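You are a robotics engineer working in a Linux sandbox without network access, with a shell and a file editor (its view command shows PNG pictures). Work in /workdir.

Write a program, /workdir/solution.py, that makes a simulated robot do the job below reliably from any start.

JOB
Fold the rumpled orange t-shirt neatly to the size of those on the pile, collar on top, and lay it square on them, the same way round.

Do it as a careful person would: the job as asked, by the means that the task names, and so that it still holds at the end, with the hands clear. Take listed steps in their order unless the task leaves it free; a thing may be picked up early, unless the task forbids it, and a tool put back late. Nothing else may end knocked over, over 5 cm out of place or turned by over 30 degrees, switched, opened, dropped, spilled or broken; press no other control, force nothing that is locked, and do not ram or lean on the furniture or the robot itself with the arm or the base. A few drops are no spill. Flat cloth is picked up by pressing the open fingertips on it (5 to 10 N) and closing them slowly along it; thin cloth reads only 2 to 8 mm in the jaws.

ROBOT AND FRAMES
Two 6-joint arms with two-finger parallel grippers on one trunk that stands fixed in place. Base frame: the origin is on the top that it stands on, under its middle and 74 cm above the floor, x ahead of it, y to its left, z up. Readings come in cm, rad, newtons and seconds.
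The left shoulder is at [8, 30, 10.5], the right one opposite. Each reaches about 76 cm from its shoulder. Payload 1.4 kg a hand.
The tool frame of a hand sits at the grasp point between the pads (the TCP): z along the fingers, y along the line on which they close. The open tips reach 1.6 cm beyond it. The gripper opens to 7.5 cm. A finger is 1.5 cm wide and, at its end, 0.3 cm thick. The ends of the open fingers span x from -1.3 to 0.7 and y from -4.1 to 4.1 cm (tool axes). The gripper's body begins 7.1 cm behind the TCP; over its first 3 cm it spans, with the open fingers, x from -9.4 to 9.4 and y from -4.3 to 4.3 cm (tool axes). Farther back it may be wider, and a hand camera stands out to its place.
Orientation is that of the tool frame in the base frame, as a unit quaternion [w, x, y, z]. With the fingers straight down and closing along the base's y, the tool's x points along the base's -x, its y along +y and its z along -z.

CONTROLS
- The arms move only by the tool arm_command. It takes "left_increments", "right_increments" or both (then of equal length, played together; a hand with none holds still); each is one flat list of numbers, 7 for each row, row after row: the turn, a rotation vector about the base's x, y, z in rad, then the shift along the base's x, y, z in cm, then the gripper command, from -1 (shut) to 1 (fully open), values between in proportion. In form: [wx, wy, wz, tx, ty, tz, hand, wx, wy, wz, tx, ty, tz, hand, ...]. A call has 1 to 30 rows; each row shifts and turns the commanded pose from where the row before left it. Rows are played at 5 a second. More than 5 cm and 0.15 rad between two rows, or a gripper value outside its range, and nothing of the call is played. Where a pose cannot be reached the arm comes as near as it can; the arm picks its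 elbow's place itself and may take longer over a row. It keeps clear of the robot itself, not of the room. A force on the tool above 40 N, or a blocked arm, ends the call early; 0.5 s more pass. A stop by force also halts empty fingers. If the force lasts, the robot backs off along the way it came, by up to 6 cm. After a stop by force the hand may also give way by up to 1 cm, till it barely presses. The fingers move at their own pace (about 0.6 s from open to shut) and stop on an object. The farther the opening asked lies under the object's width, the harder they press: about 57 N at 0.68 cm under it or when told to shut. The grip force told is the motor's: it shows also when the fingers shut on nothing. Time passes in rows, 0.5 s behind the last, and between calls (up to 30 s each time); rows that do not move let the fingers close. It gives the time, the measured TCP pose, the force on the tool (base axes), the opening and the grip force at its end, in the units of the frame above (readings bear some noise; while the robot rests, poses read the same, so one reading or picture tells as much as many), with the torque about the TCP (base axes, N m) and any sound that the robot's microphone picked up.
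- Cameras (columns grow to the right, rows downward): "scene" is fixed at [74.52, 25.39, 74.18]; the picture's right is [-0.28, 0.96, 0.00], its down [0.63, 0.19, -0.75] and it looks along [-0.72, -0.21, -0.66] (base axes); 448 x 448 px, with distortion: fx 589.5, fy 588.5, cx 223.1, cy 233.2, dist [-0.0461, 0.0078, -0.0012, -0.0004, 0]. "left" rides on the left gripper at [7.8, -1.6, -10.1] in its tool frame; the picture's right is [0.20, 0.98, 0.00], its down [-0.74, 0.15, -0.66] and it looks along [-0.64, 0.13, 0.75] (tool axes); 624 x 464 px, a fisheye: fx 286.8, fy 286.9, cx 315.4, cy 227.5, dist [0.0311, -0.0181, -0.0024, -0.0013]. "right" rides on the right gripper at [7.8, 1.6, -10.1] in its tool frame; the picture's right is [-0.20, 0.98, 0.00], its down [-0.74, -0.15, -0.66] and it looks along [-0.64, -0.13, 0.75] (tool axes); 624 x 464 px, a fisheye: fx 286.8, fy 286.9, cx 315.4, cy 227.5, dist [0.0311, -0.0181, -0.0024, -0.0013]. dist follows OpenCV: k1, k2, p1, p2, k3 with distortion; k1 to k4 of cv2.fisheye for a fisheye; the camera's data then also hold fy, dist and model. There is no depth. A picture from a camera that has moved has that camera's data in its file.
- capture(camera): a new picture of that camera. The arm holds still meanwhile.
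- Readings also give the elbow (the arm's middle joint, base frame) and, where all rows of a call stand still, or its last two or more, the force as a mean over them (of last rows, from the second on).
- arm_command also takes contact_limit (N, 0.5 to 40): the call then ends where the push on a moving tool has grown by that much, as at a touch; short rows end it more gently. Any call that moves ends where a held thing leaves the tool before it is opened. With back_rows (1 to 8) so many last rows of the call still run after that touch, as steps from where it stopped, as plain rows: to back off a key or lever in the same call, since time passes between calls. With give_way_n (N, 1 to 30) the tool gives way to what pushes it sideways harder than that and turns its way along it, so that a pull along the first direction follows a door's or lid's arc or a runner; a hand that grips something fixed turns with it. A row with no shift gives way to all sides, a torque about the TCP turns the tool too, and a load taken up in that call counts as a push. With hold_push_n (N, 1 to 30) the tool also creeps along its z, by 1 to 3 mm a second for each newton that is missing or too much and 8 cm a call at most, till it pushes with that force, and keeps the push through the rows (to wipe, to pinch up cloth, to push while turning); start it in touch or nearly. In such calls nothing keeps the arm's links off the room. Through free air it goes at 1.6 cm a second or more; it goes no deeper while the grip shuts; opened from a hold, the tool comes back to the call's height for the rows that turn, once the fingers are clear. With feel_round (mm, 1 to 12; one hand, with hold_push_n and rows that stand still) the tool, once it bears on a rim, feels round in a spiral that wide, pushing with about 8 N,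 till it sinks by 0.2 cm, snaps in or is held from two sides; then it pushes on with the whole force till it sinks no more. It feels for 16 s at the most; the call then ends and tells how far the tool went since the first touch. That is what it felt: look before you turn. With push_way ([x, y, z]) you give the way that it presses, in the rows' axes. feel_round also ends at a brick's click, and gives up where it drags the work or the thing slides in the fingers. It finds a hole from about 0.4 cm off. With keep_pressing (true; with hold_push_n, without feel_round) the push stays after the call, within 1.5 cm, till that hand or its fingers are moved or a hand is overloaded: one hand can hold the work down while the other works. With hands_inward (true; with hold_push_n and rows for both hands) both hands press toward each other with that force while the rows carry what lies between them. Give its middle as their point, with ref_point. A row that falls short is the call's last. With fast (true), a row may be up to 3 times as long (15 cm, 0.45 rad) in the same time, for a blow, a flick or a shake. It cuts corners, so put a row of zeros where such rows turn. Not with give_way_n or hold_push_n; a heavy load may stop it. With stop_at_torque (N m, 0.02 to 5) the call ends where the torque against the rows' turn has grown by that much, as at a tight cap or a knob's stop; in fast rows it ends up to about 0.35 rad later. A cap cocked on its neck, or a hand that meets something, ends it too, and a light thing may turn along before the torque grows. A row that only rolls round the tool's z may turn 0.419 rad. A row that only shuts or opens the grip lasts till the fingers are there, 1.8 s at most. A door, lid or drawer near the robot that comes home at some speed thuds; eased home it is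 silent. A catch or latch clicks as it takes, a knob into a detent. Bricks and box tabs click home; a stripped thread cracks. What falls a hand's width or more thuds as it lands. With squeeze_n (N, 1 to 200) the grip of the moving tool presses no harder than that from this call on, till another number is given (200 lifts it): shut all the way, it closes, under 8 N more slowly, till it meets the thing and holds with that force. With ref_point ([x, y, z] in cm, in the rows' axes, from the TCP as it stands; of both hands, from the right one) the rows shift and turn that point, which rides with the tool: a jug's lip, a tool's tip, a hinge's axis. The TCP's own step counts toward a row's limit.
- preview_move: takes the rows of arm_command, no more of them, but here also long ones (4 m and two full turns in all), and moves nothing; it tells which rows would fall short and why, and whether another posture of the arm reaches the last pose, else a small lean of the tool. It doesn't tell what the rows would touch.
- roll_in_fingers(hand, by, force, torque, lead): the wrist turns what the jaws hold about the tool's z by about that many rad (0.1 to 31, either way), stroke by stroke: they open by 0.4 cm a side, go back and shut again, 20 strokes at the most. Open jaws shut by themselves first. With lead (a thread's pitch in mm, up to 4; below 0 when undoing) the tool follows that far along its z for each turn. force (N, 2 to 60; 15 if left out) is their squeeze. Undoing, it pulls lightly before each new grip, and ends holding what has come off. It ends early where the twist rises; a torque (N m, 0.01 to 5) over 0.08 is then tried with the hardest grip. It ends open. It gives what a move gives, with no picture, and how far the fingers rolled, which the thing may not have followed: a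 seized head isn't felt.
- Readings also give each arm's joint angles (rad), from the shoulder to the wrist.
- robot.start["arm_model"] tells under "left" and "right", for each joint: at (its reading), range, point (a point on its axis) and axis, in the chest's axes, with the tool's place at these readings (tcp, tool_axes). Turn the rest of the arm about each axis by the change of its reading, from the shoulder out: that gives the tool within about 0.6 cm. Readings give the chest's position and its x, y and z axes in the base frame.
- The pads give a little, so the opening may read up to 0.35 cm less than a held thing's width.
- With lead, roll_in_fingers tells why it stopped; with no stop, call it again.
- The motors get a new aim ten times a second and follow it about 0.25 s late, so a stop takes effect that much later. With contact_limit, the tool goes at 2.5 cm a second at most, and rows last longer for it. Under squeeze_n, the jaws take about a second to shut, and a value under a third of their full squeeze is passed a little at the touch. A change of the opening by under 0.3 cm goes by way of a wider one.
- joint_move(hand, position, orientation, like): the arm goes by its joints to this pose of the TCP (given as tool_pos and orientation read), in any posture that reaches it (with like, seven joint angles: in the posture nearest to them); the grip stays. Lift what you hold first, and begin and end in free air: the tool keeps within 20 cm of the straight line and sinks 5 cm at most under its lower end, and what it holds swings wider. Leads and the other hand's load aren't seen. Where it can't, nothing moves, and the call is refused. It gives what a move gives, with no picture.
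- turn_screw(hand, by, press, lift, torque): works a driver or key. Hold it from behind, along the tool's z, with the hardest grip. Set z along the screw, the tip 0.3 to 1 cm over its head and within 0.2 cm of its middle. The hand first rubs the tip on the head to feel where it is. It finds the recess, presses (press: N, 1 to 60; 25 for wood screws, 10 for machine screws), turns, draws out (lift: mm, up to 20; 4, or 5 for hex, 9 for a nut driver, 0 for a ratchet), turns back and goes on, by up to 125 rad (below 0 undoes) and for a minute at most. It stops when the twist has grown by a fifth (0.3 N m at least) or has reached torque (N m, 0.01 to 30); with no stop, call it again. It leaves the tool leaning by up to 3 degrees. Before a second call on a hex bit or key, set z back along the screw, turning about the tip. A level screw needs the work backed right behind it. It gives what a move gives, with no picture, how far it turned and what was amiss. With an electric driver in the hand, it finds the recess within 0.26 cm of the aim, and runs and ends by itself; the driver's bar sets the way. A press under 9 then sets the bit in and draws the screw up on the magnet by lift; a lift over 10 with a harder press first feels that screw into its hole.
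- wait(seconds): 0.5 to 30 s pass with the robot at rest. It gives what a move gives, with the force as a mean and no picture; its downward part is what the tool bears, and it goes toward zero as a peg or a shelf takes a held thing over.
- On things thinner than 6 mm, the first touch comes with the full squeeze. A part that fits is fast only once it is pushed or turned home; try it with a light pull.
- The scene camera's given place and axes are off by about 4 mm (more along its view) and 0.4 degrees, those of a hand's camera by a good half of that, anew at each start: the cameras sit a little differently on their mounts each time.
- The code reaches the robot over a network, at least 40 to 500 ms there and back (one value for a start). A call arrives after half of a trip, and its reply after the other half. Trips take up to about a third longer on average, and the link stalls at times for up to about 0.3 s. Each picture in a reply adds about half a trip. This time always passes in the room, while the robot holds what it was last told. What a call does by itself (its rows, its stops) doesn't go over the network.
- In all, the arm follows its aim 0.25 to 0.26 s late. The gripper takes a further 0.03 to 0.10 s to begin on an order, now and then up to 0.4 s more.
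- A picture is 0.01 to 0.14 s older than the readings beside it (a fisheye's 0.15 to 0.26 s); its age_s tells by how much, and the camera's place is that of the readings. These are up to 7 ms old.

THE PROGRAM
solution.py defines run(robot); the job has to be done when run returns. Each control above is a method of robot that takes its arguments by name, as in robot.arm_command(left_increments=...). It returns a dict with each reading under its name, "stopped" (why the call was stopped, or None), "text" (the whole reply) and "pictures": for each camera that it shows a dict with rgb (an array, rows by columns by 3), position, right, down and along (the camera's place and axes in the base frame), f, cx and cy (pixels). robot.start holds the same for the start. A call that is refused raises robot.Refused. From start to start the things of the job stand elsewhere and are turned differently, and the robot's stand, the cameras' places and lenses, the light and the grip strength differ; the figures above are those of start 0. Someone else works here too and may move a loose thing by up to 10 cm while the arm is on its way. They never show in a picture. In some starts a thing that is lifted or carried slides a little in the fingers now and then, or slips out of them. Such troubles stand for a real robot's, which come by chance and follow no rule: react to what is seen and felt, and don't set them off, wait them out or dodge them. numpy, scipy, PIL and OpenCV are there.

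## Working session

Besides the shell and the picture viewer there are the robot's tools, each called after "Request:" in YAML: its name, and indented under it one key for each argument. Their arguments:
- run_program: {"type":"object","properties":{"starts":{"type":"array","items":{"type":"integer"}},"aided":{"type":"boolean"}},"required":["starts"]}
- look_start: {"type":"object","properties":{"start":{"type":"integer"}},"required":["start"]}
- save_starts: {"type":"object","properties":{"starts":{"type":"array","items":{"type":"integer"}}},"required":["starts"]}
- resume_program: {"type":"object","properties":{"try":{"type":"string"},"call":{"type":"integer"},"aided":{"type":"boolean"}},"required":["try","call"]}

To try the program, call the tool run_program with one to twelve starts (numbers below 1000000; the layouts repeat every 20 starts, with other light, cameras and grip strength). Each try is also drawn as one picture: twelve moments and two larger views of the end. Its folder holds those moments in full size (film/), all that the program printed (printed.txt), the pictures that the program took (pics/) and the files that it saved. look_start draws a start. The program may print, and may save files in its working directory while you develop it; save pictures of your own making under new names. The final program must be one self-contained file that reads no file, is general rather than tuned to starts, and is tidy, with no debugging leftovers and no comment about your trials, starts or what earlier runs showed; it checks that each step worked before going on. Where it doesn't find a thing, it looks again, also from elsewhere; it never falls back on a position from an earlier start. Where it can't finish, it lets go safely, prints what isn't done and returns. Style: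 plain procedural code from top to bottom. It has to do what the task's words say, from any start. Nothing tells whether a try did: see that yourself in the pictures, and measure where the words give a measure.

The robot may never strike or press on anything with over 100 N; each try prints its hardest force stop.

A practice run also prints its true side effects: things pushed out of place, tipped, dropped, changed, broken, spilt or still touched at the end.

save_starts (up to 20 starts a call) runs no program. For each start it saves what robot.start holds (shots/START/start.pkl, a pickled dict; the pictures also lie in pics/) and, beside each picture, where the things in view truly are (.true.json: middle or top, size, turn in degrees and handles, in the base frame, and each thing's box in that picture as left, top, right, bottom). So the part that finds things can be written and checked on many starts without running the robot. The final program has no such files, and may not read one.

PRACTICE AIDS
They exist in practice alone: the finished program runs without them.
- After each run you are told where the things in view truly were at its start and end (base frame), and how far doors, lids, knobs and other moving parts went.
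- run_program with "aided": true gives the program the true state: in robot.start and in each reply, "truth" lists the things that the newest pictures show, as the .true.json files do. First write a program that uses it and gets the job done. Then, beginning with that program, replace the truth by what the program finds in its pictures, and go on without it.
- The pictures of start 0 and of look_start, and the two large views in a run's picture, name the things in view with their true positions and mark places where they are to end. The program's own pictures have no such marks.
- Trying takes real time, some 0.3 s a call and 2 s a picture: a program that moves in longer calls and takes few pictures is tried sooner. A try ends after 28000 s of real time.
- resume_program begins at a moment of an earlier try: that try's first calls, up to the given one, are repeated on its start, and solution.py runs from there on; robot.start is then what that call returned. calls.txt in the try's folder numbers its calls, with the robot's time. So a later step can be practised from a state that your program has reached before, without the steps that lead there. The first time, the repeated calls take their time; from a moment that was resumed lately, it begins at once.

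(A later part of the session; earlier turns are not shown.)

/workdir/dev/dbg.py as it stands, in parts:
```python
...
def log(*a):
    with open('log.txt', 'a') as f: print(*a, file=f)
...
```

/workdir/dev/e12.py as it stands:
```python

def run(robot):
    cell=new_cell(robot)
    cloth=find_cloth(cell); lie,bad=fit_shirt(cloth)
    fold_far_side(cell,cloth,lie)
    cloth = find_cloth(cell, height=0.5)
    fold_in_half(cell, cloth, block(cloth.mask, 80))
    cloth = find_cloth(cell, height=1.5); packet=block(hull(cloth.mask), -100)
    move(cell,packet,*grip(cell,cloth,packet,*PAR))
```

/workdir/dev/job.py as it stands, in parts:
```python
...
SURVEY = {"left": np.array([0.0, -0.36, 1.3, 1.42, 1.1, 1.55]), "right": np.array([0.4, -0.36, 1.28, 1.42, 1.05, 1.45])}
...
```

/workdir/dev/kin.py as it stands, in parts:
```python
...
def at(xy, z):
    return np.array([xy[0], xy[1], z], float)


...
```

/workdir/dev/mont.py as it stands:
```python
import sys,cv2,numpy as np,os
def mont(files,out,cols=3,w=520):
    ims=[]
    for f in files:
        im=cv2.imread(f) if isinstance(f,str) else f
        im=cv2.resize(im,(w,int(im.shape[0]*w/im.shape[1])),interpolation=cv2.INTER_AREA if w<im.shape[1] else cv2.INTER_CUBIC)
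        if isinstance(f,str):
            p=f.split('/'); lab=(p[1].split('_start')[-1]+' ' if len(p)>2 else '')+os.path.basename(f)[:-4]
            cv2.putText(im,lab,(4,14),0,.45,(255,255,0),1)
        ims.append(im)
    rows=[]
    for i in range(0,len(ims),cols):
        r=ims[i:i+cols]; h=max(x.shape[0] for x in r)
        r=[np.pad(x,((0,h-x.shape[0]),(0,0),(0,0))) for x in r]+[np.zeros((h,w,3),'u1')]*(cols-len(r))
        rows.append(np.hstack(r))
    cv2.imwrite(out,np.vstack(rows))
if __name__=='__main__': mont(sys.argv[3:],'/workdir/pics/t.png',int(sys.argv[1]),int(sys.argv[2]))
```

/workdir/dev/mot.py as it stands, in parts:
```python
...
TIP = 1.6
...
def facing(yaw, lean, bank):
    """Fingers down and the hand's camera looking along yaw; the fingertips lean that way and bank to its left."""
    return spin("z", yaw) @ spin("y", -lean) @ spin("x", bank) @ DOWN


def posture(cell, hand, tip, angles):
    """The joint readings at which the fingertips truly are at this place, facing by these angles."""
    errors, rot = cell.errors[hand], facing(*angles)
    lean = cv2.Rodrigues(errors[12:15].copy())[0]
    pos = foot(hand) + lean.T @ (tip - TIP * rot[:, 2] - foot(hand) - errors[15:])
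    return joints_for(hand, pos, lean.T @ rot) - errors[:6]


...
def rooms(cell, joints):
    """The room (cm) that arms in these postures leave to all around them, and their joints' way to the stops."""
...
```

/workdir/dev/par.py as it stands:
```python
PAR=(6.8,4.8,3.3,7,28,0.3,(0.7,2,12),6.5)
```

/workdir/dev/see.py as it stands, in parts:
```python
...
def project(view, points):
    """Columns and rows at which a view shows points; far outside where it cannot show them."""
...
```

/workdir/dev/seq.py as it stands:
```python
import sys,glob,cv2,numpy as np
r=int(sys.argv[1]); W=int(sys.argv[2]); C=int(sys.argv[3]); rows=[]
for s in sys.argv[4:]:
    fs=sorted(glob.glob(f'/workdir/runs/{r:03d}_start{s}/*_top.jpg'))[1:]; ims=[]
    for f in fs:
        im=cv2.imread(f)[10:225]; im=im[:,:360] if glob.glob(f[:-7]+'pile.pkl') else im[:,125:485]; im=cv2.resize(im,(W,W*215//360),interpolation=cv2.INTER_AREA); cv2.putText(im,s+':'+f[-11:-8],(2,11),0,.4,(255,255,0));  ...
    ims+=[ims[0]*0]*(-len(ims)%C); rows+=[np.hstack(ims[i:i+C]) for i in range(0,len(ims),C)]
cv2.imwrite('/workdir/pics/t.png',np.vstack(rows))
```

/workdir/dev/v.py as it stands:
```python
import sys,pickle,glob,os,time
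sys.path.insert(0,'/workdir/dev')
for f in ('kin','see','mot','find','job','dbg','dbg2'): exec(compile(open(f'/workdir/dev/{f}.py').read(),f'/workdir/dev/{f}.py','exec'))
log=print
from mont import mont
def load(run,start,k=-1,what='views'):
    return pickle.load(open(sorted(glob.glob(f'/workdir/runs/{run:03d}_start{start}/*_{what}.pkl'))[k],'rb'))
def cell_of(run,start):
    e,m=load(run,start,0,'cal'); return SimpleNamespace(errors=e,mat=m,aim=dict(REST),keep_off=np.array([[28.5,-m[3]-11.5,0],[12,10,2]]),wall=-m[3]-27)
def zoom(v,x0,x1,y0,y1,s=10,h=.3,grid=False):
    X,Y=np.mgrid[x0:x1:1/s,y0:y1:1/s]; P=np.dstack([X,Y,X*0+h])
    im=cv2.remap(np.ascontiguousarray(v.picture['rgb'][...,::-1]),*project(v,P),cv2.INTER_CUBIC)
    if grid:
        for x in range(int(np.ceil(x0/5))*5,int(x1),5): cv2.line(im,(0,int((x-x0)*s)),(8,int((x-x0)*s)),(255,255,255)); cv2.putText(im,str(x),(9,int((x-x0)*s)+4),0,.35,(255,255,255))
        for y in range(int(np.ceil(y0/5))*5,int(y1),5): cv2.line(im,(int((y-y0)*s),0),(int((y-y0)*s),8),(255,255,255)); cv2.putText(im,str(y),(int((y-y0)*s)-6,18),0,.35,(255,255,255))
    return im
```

View /workdir/pics/t.png

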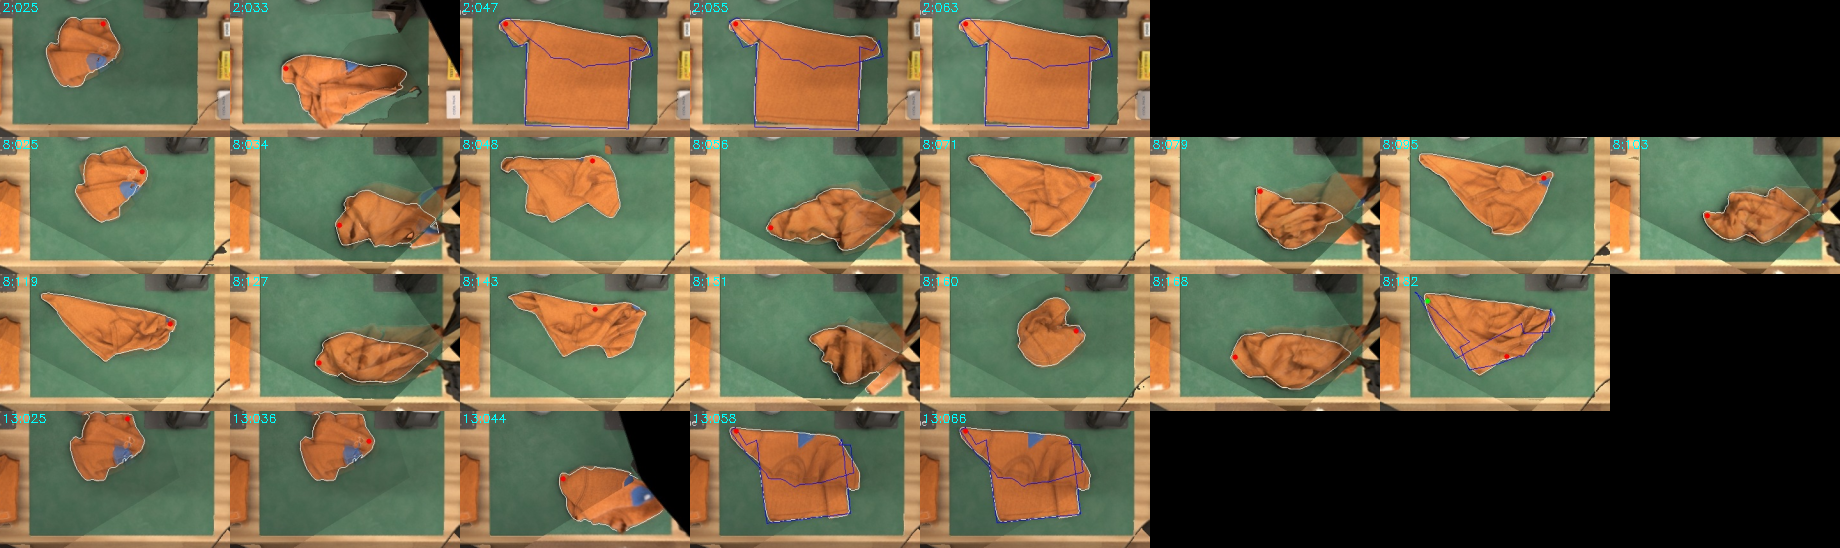

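```bash
cd /workdir; cat > dev/sum.py <<'E'
import sys,re,glob,numpy as np
for d in sorted(glob.glob('/workdir/runs/%03d_start*'%int(sys.argv[1])),key=lambda d:int(d.split('start')[1])):
    o=[]; L=None; t=0
    for l in open(d+'/log.txt'):
        m=re.search(r'l tip \[([^]]*)\]',l)
        if m: L=np.array(m[1].split(),float)
        m=re.match(r'# \d+ t ([\d.]+)',l)
        if m: t=float(m[1])
        if 'passed its limit' in l: o.append('F!')
        if 'out of reach' in l and l[0]=='#': o.append('OOR'+l.split()[1])
        if 'blocked' in l: o.append('BLK'+l.split()[1])
        if l.startswith('cloth'): o.append('A'+l.split()[1])
        if l.startswith('fit'): m=re.search(r'\] (\d+) creases \[(.*)\]',l); c=np.array(m[2].split(),float); o.append('b'+m[1]+(str(c.round(1)) if (abs(c-9.5)<5).all() else ''))
        if l.startswith('hold'): o.append('r'+l[6:].split(',')[0])
        if l.startswith('TROUBLE') or l.startswith('Runtime'): o.append('<'+l.strip()[:50]+'>')
        if l.startswith('==') and l.split()[1] not in('hang_and_lay','spread'): o.append(l.split()[1].replace('shake_out','SH')+l.split()[2])
        if l.startswith('pinch') and l.count('array')==1 and L is not None and L[2]<9 and L[1]>20:
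            p=np.array(re.search(r'array\(\[([^]]*)\]',l)[1].split(','),float); o.append('len%.0f'%np.linalg.norm(p-L[:2]))
    print(d.split('start')[1]+':',*o,'t',round(t))
E
python3 dev/sum.py 18; python3 dev/seq.py 18 200 9 0 1 3 7
```

```text
0: A336 SH25 A564 len36 A939 b46 rNone SH46 A601 len37 A1020 b42 r6 A829 b40 r2 A1147 b30 r0 A1165 b9[ 9.1 12.1] r0 A1111 b12[ 9.2 10.7] fold_far_side121 A808 fold_in_half131 A406 stack140 t 399
1: A362 SH25 A621 len39 A1052 b8 r6 A1017 b50 r2 A1246 b9[13.9 11.6] r0 A1143 b10[ 9.2 10.8] r0 A1121 b7[ 8.3 10.5] fold_far_side98 A847 fold_in_half108 A436 stack117 t 312
2: A348 SH25 A539 len37 A1058 b23 rNone SH47 OOR49 put_down49 A1058 b23 rNone SH55 OOR57 put_down57 A1059 b23 rNone SH63 OOR65 put_down65 t 120
3: A343 SH25 A511 len36 A1024 b39 r6 A991 b46 r2 A1194 b16[13.7 11.8] r0 A1176 b6[11.2 11.2] r0 A1128 b7[10.  10.2] fold_far_side99 A810 fold_in_half109 put_down109 A809 b53 rNone SH115 A544 len40 A934 b79 r0 A822 b96 rNone SH150 OOR152 put_down152 A819 b102 r6 <RuntimeError: time> t 421
5: A363 SH25 A529 len41 A1030 b26 r2 A1235 b5[12.9 11.4] r0 A1193 b14[11.  10.9] r0 A1218 b11[11.  12.3] r0 A1216 b7[10.9 11.8] r0 A1211 b9[11.1 11.5] r0 A1196 b8[10.4 11.2] r0 A1189 b8[10.  11.4] fold_far_side125 A890 fold_in_half135 A519 stack144 t 396
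7: A360 SH25 A401 len39 A1069 b45 r2 A1212 b7[12.9 10.9] r0 A1146 b12[ 9.4 10.8] r0 A1144 b10[ 9.5 11.6] r2 A1259 b15[14.2 11.2] r0 A1135 b5[10.  10.8] fold_far_side109 A806 fold_in_half119 A413 stack128 t 362
8: A344 SH25 A421 len26 A535 SH48 A471 len35 A552 SH71 A314 len27 A564 SH95 A363 len30 A487 SH119 A386 len32 A508 SH143 A356 put_down151 A308 SH160 A465 len33 A636 b48 r0 <RuntimeError: time> t 424
13: A346 SH25 OOR27 OOR28 put_down28 A347 SH36 A465 len28 A818 b44 rNone SH58 OOR60 put_down60 A819 b45 rNone SH66 OOR68 put_down68 t 156
```

View /workdir/pics/t.png

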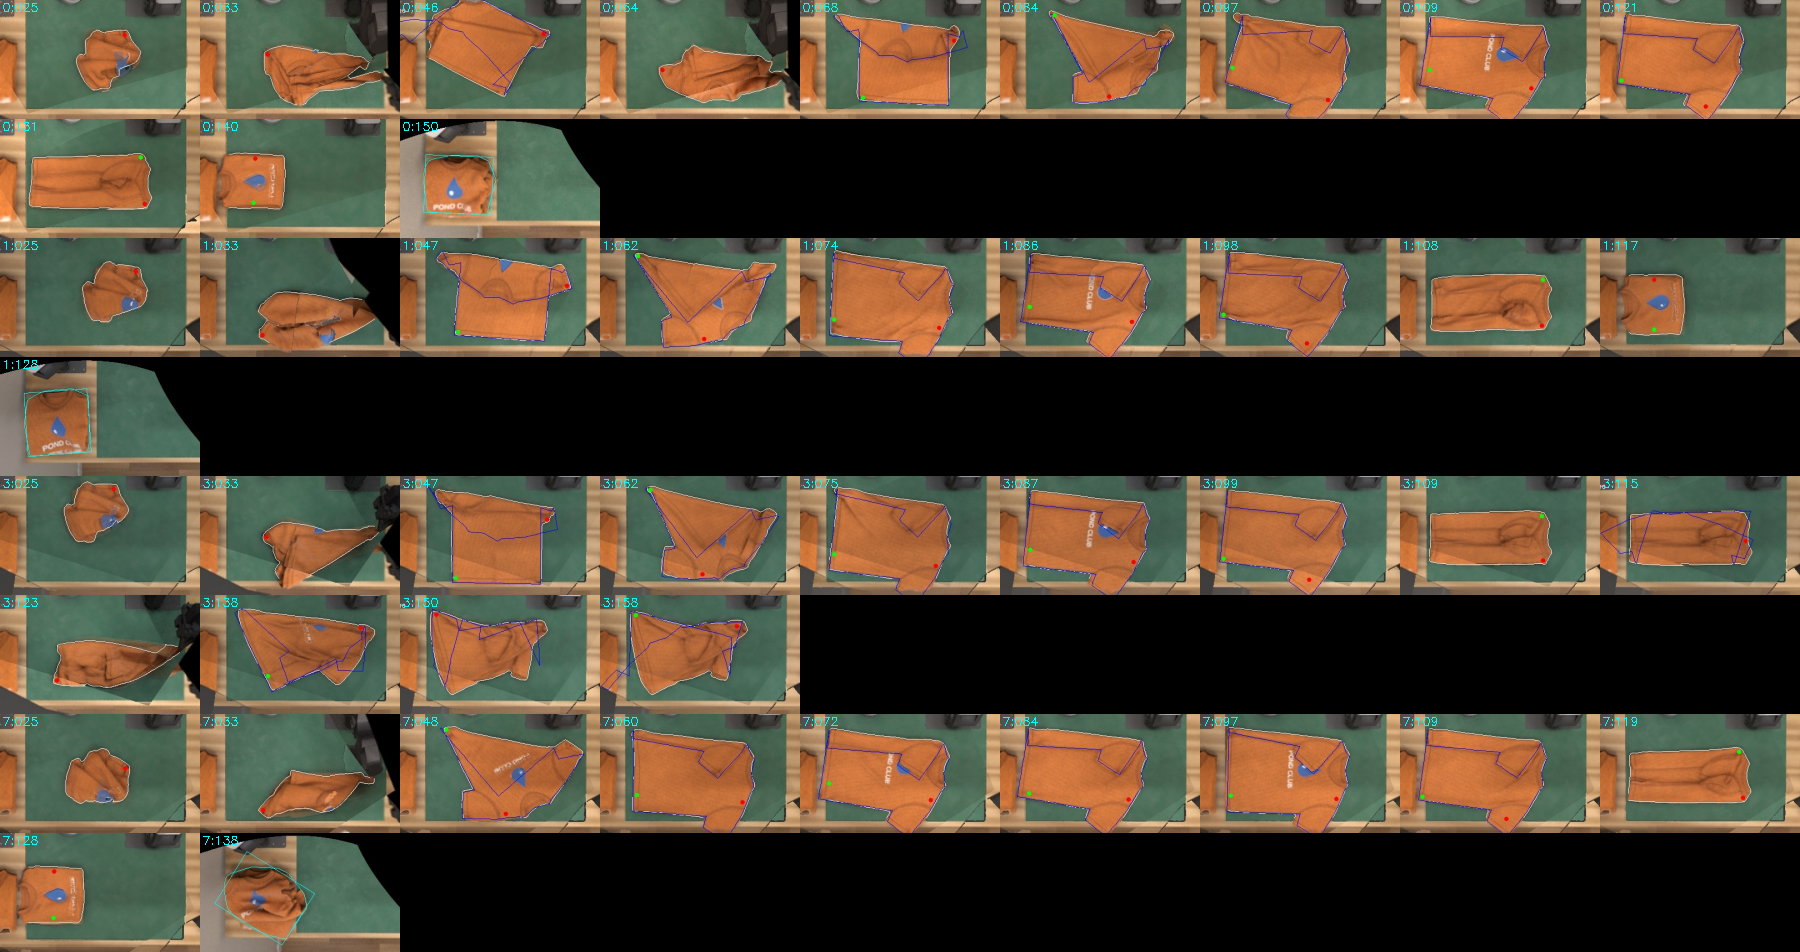

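```bash
cd /workdir; cat > /tmp/t11.py <<'E'
exec(open('/workdir/dev/v.py').read())
v=load(18,0,0,'pile'); occ=np.zeros((464,624),'u1'); cv2.fillPoly(occ,[np.array([[312,180],[255,300],[235,385],[240,464],[440,464],[440,380],[400,310]])],1)
occ[[0,-1]]=1; occ[:,[0,-1]]=1; Y,X=np.mgrid[0:464,0:624]; occ[np.hypot(X-315,Y-227)>298]=1; D=ndi.distance_transform_edt(occ==0)
res=[]
cs=[cell_of(18,0),cell_of(18,5)]
for yaw in range(-120,121,15):
 for lean in range(-45,46,15):
  for bank in range(-60,61,15):
   o=[]
   for c in cs:
    mid=c.keep_off[0][:2]; R=facing(yaw,lean,bank); cam=at(mid,42); tip=cam-R@v.mount[0]+TIP*R[:,2]
    c.aim=dict(SURVEY); q=posture(c,'right',tip,(yaw,lean,bank)); room=rooms(c,{'right':q}).min()
    w=SimpleNamespace(picture=v.picture,origin=cam,axes=R@v.mount[1])
    P=np.array([at(mid+[a,b],5) for a in np.linspace(-14,14,7) for b in np.linspace(-12,12,7)]); x,y=project(w,P)
    o.append((room,ndi.map_coordinates(D,[y,x],order=1).min()))
   o=np.min(o,0)
   if o[0]>0.5 and o[1]>0: res.append((round(o[1]),round(o[0],1),yaw,lean,bank,(tip-at(mid,0)).round(1),q.round(2)))
for r in sorted(res,key=lambda r:-r[0])[:14]: print(*r)
E
python3 /tmp/t11.py
```

```text
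(no output)
```

```bash
cd /workdir/dev; wc -l kin.py see.py find.py mot.py job.py dbg.py dbg2.py hook.py e11.py e12.py par.py; cat job.py
```

```text
   87 kin.py
  211 see.py
  203 find.py
  178 mot.py
  368 job.py
   36 dbg.py
   13 dbg2.py
   45 hook.py
   42 e11.py
    9 e12.py
    1 par.py
 1193 total


# ---------------------------------------------------------------- looking round

SURVEY = {"left": np.array([0.0, -0.36, 1.3, 1.42, 1.1, 1.55]), "right": np.array([0.4, -0.36, 1.28, 1.42, 1.05, 1.45])}
SIDEWAYS = np.array([0.3, 0, 0, 0, 0.4, 0])
NARROW = dict.fromkeys(HANDS, 0.3)


def learn_cell(cell):
    """Looks at the mat's borders from several postures (x, y outward, z, yaw) and calibrates arms and cameras."""
    views = [make_view(name, picture, cell.reading) for name, picture in cell.reading["pictures"].items()]
    for stations in (((26, 16, 14, -100), (26, 16, 14, -100)), ((36, -2, 14, -50), (24, 22, 16, -10)),
                     ((17, 0, 14, -5), (34, 20, 18, 30)), ((34, 22, 18, 30), (17, 0, 14, -5)),
                     ((26, 28, 16, 10), (36, -4, 14, -50))):
        tips = {hand: np.array([x, y * SIDE[hand], z]) for hand, (x, y, z, _) in zip(HANDS, stations)}
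        angles = [[station[3] * SIDE[hand], 0, 0] for hand, station in zip(HANDS, stations)]
        swing(cell, arrange(cell, tips, angles, angles, LOOSE)[1], gaps=NARROW, rest=1)
        views += [look(cell, hand) for hand in HANDS]
    swing(cell, SURVEY, rest=1)
    views += [look(cell, name) for name in HANDS + ("scene",)]
    calibrate(cell, views)
    return [register(cell, view) for view in views]


def find_pile(cell, height):
    for outward in (1.0, 1.3, 0.6):
        swing(cell, {"left": SURVEY["left"], "right": SURVEY["right"] + outward * SIDEWAYS}, gaps=NARROW, rest=1)
        pile = pile_in(cell, register(cell, look(cell, "right")), height)
        if pile is not None:
            cell.keep_off = np.array([at(pile.middle, 0), [pile.length / 2 + 1, pile.width / 2 + 0.5, height - 1.5]])
            cell.wall = min(cell.wall, pile.middle[1] - pile.width / 2 - 6)
            return pile
    raise Trouble("the pile is not to be seen")


def find_cloth(cell, hands=HANDS, height=0.3):
    for outward in (0.0, 0.6):
        swing(cell, {hand: SURVEY[hand] + outward * SIDEWAYS for hand in hands}, gaps=NARROW, rest=1)
        cloth = silhouette(cell, [register(cell, look(cell, name)) for name in hands + ("scene",)], height)
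        if cloth is not None:
            return cloth
    raise Trouble("the shirt is not to be seen")


# ---------------------------------------------------------------- handling cloth


def holds(cell, hand, least=0.1):
    return cell.gap[hand] == 0 and cell.reading[hand + "_finger_gap"] > least


def pinch_angles(cell, spots):
    """The angles at which hands can pinch at their spots (place and wished angles), and how awkward that is."""
    wishes = np.array([angles for _, angles in spots.values()], float)
    angles, _, cost = arrange(cell, {hand: at(spot[0], -1.5) for hand, spot in spots.items()}, wishes, wishes, LEVEL)
    return angles, cost


def pinch(cell, spots, gap=3.5, press=0.0, least=0.1):
    """Presses the open fingertips on the cloth and closes them slowly; a hand that gets too little presses harder."""
    places = {hand: spot[0] for hand, spot in spots.items()}
    angles, cost = pinch_angles(cell, spots)
    if cost > 4:
        raise Trouble("the cloth lies out of reach")
    above = {}
    for hand, place in places.items():
        outward = place - np.mean(list(places.values()), axis=0)
        above[hand] = at(place + (unit(outward) + [0, 2 * SIDE[hand]]) * np.clip(10 - np.linalg.norm(outward), 0, 2)
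                         * (len(places) - 1), 9)
    swing(cell, arrange(cell, above, angles, angles, LOOSE)[1], gaps=dict.fromkeys(places, gap))
    angles = dict(zip(places, angles))
    lead = plan(cell, {hand: [at(place, 6), at(place, 4)] for hand, place in places.items()}, 2.5, angles, LOOSE)
    closing = np.linspace(gap, 0, int(gap) + 2)
    for harder in (0, 0.6, 1.2):
        paths, gaps = {}, {}
        for hand in lead:
            depth = 0.55 + 0.035 * np.linalg.norm(places[hand] - foot(hand)[:2]) + press + harder
            gaps[hand] = np.r_[np.full(len(lead[hand]) + 4, gap), closing]
            heights = np.r_[1.8, 0.5, -depth / 2, -depth, np.linspace(0, 0.24, len(closing)) - depth]
            heights += gaps[hand][-len(heights):] / 2 * abs(toward(angles[hand][2])[1])
            paths[hand] = lead[hand] + [posture(cell, hand, at(places[hand], z), angles[hand]) for z in heights]
        for _ in range(3):
            try:
                play(cell, paths, gaps)
                break
            except Trouble:
                paths, gaps = {hand: path[-1:] * 2 for hand, path in paths.items()}, dict.fromkeys(paths, 0)
        lead = {hand: path[-1:] * 2 for hand, path in lead.items() if not holds(cell, hand, least)}
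        if not lead:
            return
    raise Trouble("the fingers get no hold of the cloth")


def carry(cell, ways, **how):
    glide(cell, ways, **how)
    if not all(holds(cell, hand) for hand in ways):
        raise Trouble("the cloth slipped from the fingers")


def let_go(cell, strokes, gap=2.5):
    """Opens the fingers and draws them off, first along the cloth by a stroke for each hand, then up."""
    glide(cell, {hand: [aimed_tip(cell, hand) + at(unit(stroke) * gap / 2, 0.2)] for hand, stroke in strokes.items()},
          pace=0.07 + gap / 6 * np.any(list(strokes.values())), firmness=(9, 9, 9),
          gaps=dict.fromkeys(strokes, np.linspace(0.5, gap, 4)[1:]))
    tips = {hand: aimed_tip(cell, hand) + at(stroke, 0.5) for hand, stroke in strokes.items()}
    glide(cell, {hand: [tip, tip + 7 * UP] for hand, tip in tips.items()}, pace=1.4)


def put_down(cell):
    """Leaves whatever the hands hold on the mat and takes them clear of it."""
    holding = [hand for hand in HANDS if holds(cell, hand) and aimed_tip(cell, hand)[2] > 2]
    for hand in HANDS:
        if hand not in holding:
            if aimed_tip(cell, hand)[2] < 10:
                let_go(cell, {hand: np.zeros(2)}, gap=4)
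            swing(cell, {hand: REST[hand]})
    if holding:
        tips = {hand: aimed_tip(cell, hand) for hand in holding}
        shift = np.array([cell.mat[0] - 20, (cell.mat[1] - cell.mat[3]) / 2, 0]) - np.mean(list(tips.values()), axis=0)
        high = 45 / len(holding)
        glide(cell, {hand: [at(tip + shift / 4, high), at(tip + shift * 3 / 4, high), at(tip + shift, 7)]
                     for hand, tip in tips.items()}, pace=4)
        let_go(cell, dict.fromkeys(holding, np.zeros(2)), gap=5)


def arc(start, end, top, low):
    turns = np.linspace(0, np.pi, 13)[1:]
    return [at(start + (end - start) * (0.5 * turn / np.pi + 0.25 * (1 - np.cos(turn))),
               top * np.sin(turn) + low * turn / np.pi) for turn in turns]


def inside(cloth, place, depth=1.2):
    """The nearest place that lies this deep within the cloth."""
    points = GRID[cloth.outside <= max(-depth, cloth.outside.min())]
    return points[np.linalg.norm(points - place, axis=1).argmin()]


# ---------------------------------------------------------------- spreading the shirt

HEM_CORNER, SLEEVE_TIP = (14.7, 1.3), (-22.6, 32.6)


def hang_and_lay(cell, longest):
    """Hangs the shirt taut from both hands beyond the table's edge and draws it in over the edge, which smooths it."""
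    def banked(bank):
        return {hand: (-90 * SIDE[hand], 0, bank * SIDE[hand]) for hand in HANDS}

    def lanes(span):
        first = max(min(-13, cell.mat[1] - 2 - span), cell.pile.middle[1] + cell.pile.width / 2 + 5)
        return {"right": first, "left": first + span}

    edge, tips = cell.mat[0], {hand: aimed_tip(cell, hand) for hand in HANDS}
    span = min(np.linalg.norm(tips["left"] - tips["right"]), longest)
    carry(cell, {hand: [tips[hand] + 8 * UP, [edge + 3, y, 26], [edge + 11, y, 36]]
                 for hand, y in lanes(span - 1).items()}, pace=3.5, ends=banked(45))
    lag = 0
    while lag < 2.3 and span < longest:
        span = min(span + 3, longest)
        carry(cell, {hand: [[edge + 11, y, 36]] for hand, y in lanes(span).items()}, rest=1)
        lag = span - np.linalg.norm(true_tip(cell, "left") - true_tip(cell, "right"))
    span -= max(lag - 1, 0)
    carry(cell, {hand: [[edge + 11, y, 35], [edge + 11, y, 18], [edge + 4, y, 7], [edge - 18, y, 3]]
                 for hand, y in lanes(span).items()}, pace=3.5, ends=banked(25))
    nearest = {hand: np.interp(abs(y), [13, 18, 25, 30], [10, 12, 14, 16.5]) for hand, y in lanes(span).items()}
    span = np.sqrt(max((span - 0.7) ** 2 - (nearest["left"] - nearest["right"]) ** 2, 0))
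    carry(cell, {hand: [[nearest[hand], y, 1]] for hand, y in lanes(span).items()}, pace=2, ends=banked(10))
    let_go(cell, dict.fromkeys(HANDS, np.zeros(2)))


def lobe(cell, cloth):
    """A place on the corner of the cloth that sticks out most, by preference toward the left arm."""
    cover = cv2.filter2D((cloth.mask | ~cloth.known).astype(np.float32), -1, disc(4) / disc(4).sum())
    outward = cloth.rim - cloth.middle
    handy = outward @ unit(foot("left")[:2] - cloth.middle) / np.linalg.norm(outward, axis=1)
    for corner in cloth.rim[np.argsort(sample(cover, cloth.rim) - 0.3 * handy)]:
        if all(np.linalg.norm(corner - other) > 3 for other in cell.tried):
            cell.tried.append(corner)
            yield inside(cloth, corner, 1.6)


def shake_out(cell, cloth, lie):
    """Hangs the shirt from one corner, trails it along the mat, takes its tail too and lays it out."""
    sleeves = [] if lie is None else [free_place(cloth, lie, np.multiply(SLEEVE_TIP, [side, 1])) for side in (1, -1)]
    for place in itertools.chain((place for place in sleeves if place is not None), lobe(cell, cloth)):
        spots = {"left": (place, (-30, 0, 0))}
        if pinch_angles(cell, spots)[1] < 1.5:
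            break
    else:
        cell.tried.clear()
        raise Trouble("no corner of the shirt is within reach")
    pinch(cell, spots)
    x, y = cell.mat[0] - 11, cell.mat[1] - 7
    carry(cell, {"left": [at(place + [4, -1], 12), [x - 4, y - 27, 32], [x + 2, y - 37, 53]]}, pace=4,
          ends={"left": (-50, 50, 0)})
    shake = [v for drop in (-12, 12, -12, 12, 0, 0, 0) for v in (0, 0, 0, 0, 0, drop, -1)]
    cell.reading = cell.robot.arm_command(left_increments=shake, fast=True)
    if cell.reading["stopped"]:
        cell.aim["left"] = measured_joints(cell, "left")
    carry(cell, {"left": [[x + 1, y - 36, 43], [x - 1, y - 25, 25], [x - 3, y - 11, 12], [x - 3, y, 6]]}, pace=4,
          ends={"left": (-80, 10, 0)})
    cloth, held = find_cloth(cell, ("right",), 0.6), true_tip(cell, "left")[:2]
    tail = inside(cloth, max(border(cloth.mask), key=lambda point: np.linalg.norm(point - held)))
    if np.linalg.norm(tail - held) < 25:
        raise Trouble("the shirt hangs bunched")
    pinch(cell, {"right": (tail, (heading(held - tail), 0, 0))})
    hang_and_lay(cell, 54)


def free_place(cloth, lie, mark):
    """Where a mark of the pattern can be pinched with no other part of the shirt on or under it, or None."""
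    place = on_table(lie, mark)
    other = mirrored(lie, unfolded(lie, mark))
    covered = past_fold(lie, place) < -3 and off_pattern(lie, other)[0] < 1.5
    near = inside(cloth, place, 0.9)
    return None if covered or np.linalg.norm(near - place) > 5 else near


def best_hold(cell, cloth, lie):
    """The free pair of marks that takes the shirt farthest toward its first fold: its rank, spots and span."""
    crease = cell.pile.width / 2 + 1
    shoulder, holds_found = (crease, 39.2), []
    pairs = ((0, shoulder, (crease, 1.3)), (2, shoulder, HEM_CORNER), (2.5, (5, 41), HEM_CORNER),
             (3, (0, 40.6), HEM_CORNER), (6, SLEEVE_TIP, HEM_CORNER))
    for (rank, *marks), side in itertools.product(pairs, (1, -1)):
        marks = np.multiply(marks, [side, 1])
        left, right = (free_place(cloth, lie, mark) for mark in marks)
        if left is None or right is None or abs(wrap(heading(left - right) - 90)) > 70:
            continue
        turn = heading(left - right)
        spots = {"left": (left, (turn - 180, 0, 0)), "right": (right, (turn, 0, 0))}
        cost = pinch_angles(cell, spots)[1]
        astray = np.linalg.norm([left, right] - on_table(lie, marks), axis=1).sum()
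        turns_over = (cloth.middle - right) @ toward(turn + 90) > 0
        if cost < 3 and (rank > 0 or turns_over and astray < 2):
            span = np.linalg.norm(marks[0] - marks[1]) + 0.5 + rank / 2
            holds_found.append((rank + cost + astray / 2 - turns_over, rank, spots, span))
    return min(holds_found, key=lambda hold: hold[0])[1:] if holds_found else (None, None, None)


def first_fold_made(cell, cloth, lie):
    """Whether the shirt lies face down, collar to the left, with its near side folded in along the right line."""
    creases = -past_fold(lie, unfolded(lie, [[0, 2], [0, 38]]))
    return cloth.printed < 12 and abs(wrap(lie[2])) < 25 and abs(creases - cell.pile.width / 2 - 0.5).max() < 1.5


def spread(cell):
    """Lays the shirt out anew from better and better holds, till it lies face down with one side folded in."""
    rank = None
    for _ in range(10):
        cloth = find_cloth(cell)
        lie, badness = fit_shirt(cloth) if area(cloth.mask) > 600 else (None, np.inf)
        if rank == 0 and badness < 40 and first_fold_made(cell, cloth, lie):
            return cloth, lie
        rank, spots, span = best_hold(cell, cloth, lie) if badness < 110 else (None, None, None)
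        if spots is None:
            shake_out(cell, cloth, lie if badness < 110 else None)
        else:
            pinch(cell, spots)
            hang_and_lay(cell, span)
    raise Trouble("the shirt does not come to lie smooth")


# ---------------------------------------------------------------- folding and stacking

CUFF, CUFF_CORNER = (22.4, 31.0), (24.6, 33.2)
SLANT = -12


def fetch_cuff(cell, cloth, lie):
    """Draws the far sleeve in from the table's edge till its cuff lies on the mat. Gives a place on the cuff."""
    out, over = -toward(lie[3]), unfolded(lie, CUFF_CORNER)[0] + 1 - cell.mat[0]
    if over > 0:
        place = inside(cloth, unfolded(lie, (17, 32)), 2)
        swing(cell, {"right": REST["right"]})
        pinch(cell, {"left": (place, (heading(out) - 90, 0, 0))})
        carry(cell, {"left": [at(place, 1), at(place - (over + 0.5) * out, 1)]}, pace=1.5)
        let_go(cell, {"left": np.zeros(2)})
        cloth = find_cloth(cell)
    sleeve = cloth.rim[in_pattern(lie, cloth.rim)[:, 1] > 24]
    corner = sleeve[(sleeve @ toward(heading(out) + 15)).argmax()]
    return inside(cloth, corner + unfolded(lie, CUFF) - unfolded(lie, CUFF_CORNER), 0.9)


def fold_far_side(cell, cloth, lie):
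    """Draws the shirt out by its far cuff and hem corner and turns that side over it."""
    out, width = -toward(lie[3]), cell.pile.width
    places = {"left": fetch_cuff(cell, cloth, lie), "right": unfolded(lie, HEM_CORNER)}
    pinch(cell, {"left": (places["left"], (heading(out) - 110, 0, 0)),
                 "right": (places["right"], (heading(out) + 90, 0, 0))})
    smooth = {"left": unfolded(lie, CUFF) - 1.4 * out, "right": places["right"] - 0.4 * out}
    corner = np.array([cell.mat[0] - 11.5 - width, max(cell.pile.middle[1] + width / 2 + 7.5, -11)])
    draws, turns = {}, {}
    for hand, place in smooth.items():
        depth, length = -past_fold(lie, place), (place - smooth["right"]) @ toward(heading(out) + 90)
        drawn = corner + depth * toward(SLANT) + length * toward(SLANT + 90)
        draws[hand] = [at(places[hand], 1), at(place, 1), at(drawn, 1)]
        turns[hand] = arc(drawn, drawn - 2 * (depth - width) * toward(SLANT), 0.75 * (depth - width), 1)
    carry(cell, draws, pace=1.5)
    carry(cell, turns, pace=2, ends={"left": (SLANT - 70, 0, 35), "right": (SLANT + 90, 0, -35)})
    let_go(cell, dict.fromkeys(HANDS, -3 * toward(SLANT)))


def fold_in_half(cell, cloth, strip):
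    """Takes the strip by its shoulders, draws it straight and turns its upper half over onto the lower one."""
    points, spots = GRID[cloth.outside < -1.3], {}
    for hand in HANDS:
        corner = points[(points @ (0.8 * strip.way - SIDE[hand] * strip.side)).argmax()]
        spots[hand] = (corner, (heading(strip.way) - 90 - 45 * SIDE[hand], 20, 0))
    pinch(cell, spots, gap=5)
    crease = (GRID[cloth.mask] @ strip.way).max() - cell.pile.length + 1.5
    draws, turns = {}, {}
    for hand, (corner, _) in spots.items():
        reach, drawn = corner @ strip.way - crease, corner + 4 * strip.way
        draws[hand] = [at(corner, 1), at(drawn, 1.5)]
        turns[hand] = arc(drawn, drawn - 2 * reach * strip.way, 0.72 * reach, 1.8)
    carry(cell, draws, pace=1.5)
    carry(cell, turns, pace=2.2, ends={"left": (SLANT - 30, 10, 25), "right": (SLANT + 30, 25, 25)})
    let_go(cell, dict.fromkeys(HANDS, -3 * strip.way), gap=2)


def stack(cell, cloth, packet):
    """Takes the folded shirt by its side edges near the collar and drapes it on the pile, the folded end first."""
    pile, reach, spots = cell.pile, packet.length - 6, {}
    held = packet.middle + (reach - packet.length / 2) * packet.way
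    for hand in HANDS:
        edge = inside(cloth, held - SIDE[hand] * packet.width / 2 * packet.side, 2.5)
        spots[hand] = (edge, (heading(packet.side) - 90 * SIDE[hand], 10, 22))
    pinch(cell, spots, gap=7, press=0.6, least=0.5)

    def stations(*steps):
        return {hand: [at(middle, z) + spin("z", turned) @ at(edge - held + 0.4 * SIDE[hand] * packet.side, 0)
                       for middle, z, turned in steps] for hand, (edge, _) in spots.items()}

    turn, high = wrap(heading(pile.way) - heading(packet.way)), pile.top + reach + 5
    goal = pile.middle + (reach - packet.length / 2) * pile.way
    first, last = held - (reach - 6) * packet.way, goal - (reach + 1.5) * pile.way
    ends = {hand: (heading(pile.side) - 90 * SIDE[hand], 0, 22) for hand in HANDS}
    carry(cell, stations((held, 3, 0), (first, high, 0)), pace=2.5)
    carry(cell, stations(*((first + share * (last - first), high, share * turn) for share in np.linspace(0, 1, 7))),
          pace=2, ends=ends, rest=2)
    carry(cell, stations((last, high - 2, turn), (goal - pile.way, pile.top + 4, turn), (goal, pile.top + 1.8, turn)),
          pace=1.2, ends=ends)
    let_go(cell, {hand: -2 * SIDE[hand] * pile.side for hand in HANDS}, gap=3)


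def neat(shape, width, length):
    return abs(shape.width - width) < 2 and abs(shape.length - length) < 2.5 and shape.filled > 0.88 and shape.jut < 1.8


def run(robot):
    cell = SimpleNamespace(robot=robot, reading=robot.start, errors={name: np.zeros(18) for name in HANDS + ("scene",)},
                           gap={hand: robot.start[hand + "_finger_gap"] for hand in HANDS}, tried=[],
                           keep_off=np.zeros((2, 3)), wall=foot("right")[1] - 13)
    cell.aim = {hand: measured_joints(cell, hand) for hand in HANDS}
    cell.pile = find_pile(cell, pile_height(cell, learn_cell(cell)))
    for _ in range(3):
        try:
            fold_far_side(cell, *spread(cell))
            cloth = find_cloth(cell, height=0.5)
            fold_in_half(cell, cloth, block(cloth.mask, SLANT + 90))
            cloth = find_cloth(cell, height=1.5)
            stack(cell, cloth, block(hull(cloth.mask), SLANT - 90))
            find_pile(cell, cell.pile.top + 1)
            return
        except Trouble as trouble:
            print(trouble)
            put_down(cell)
```

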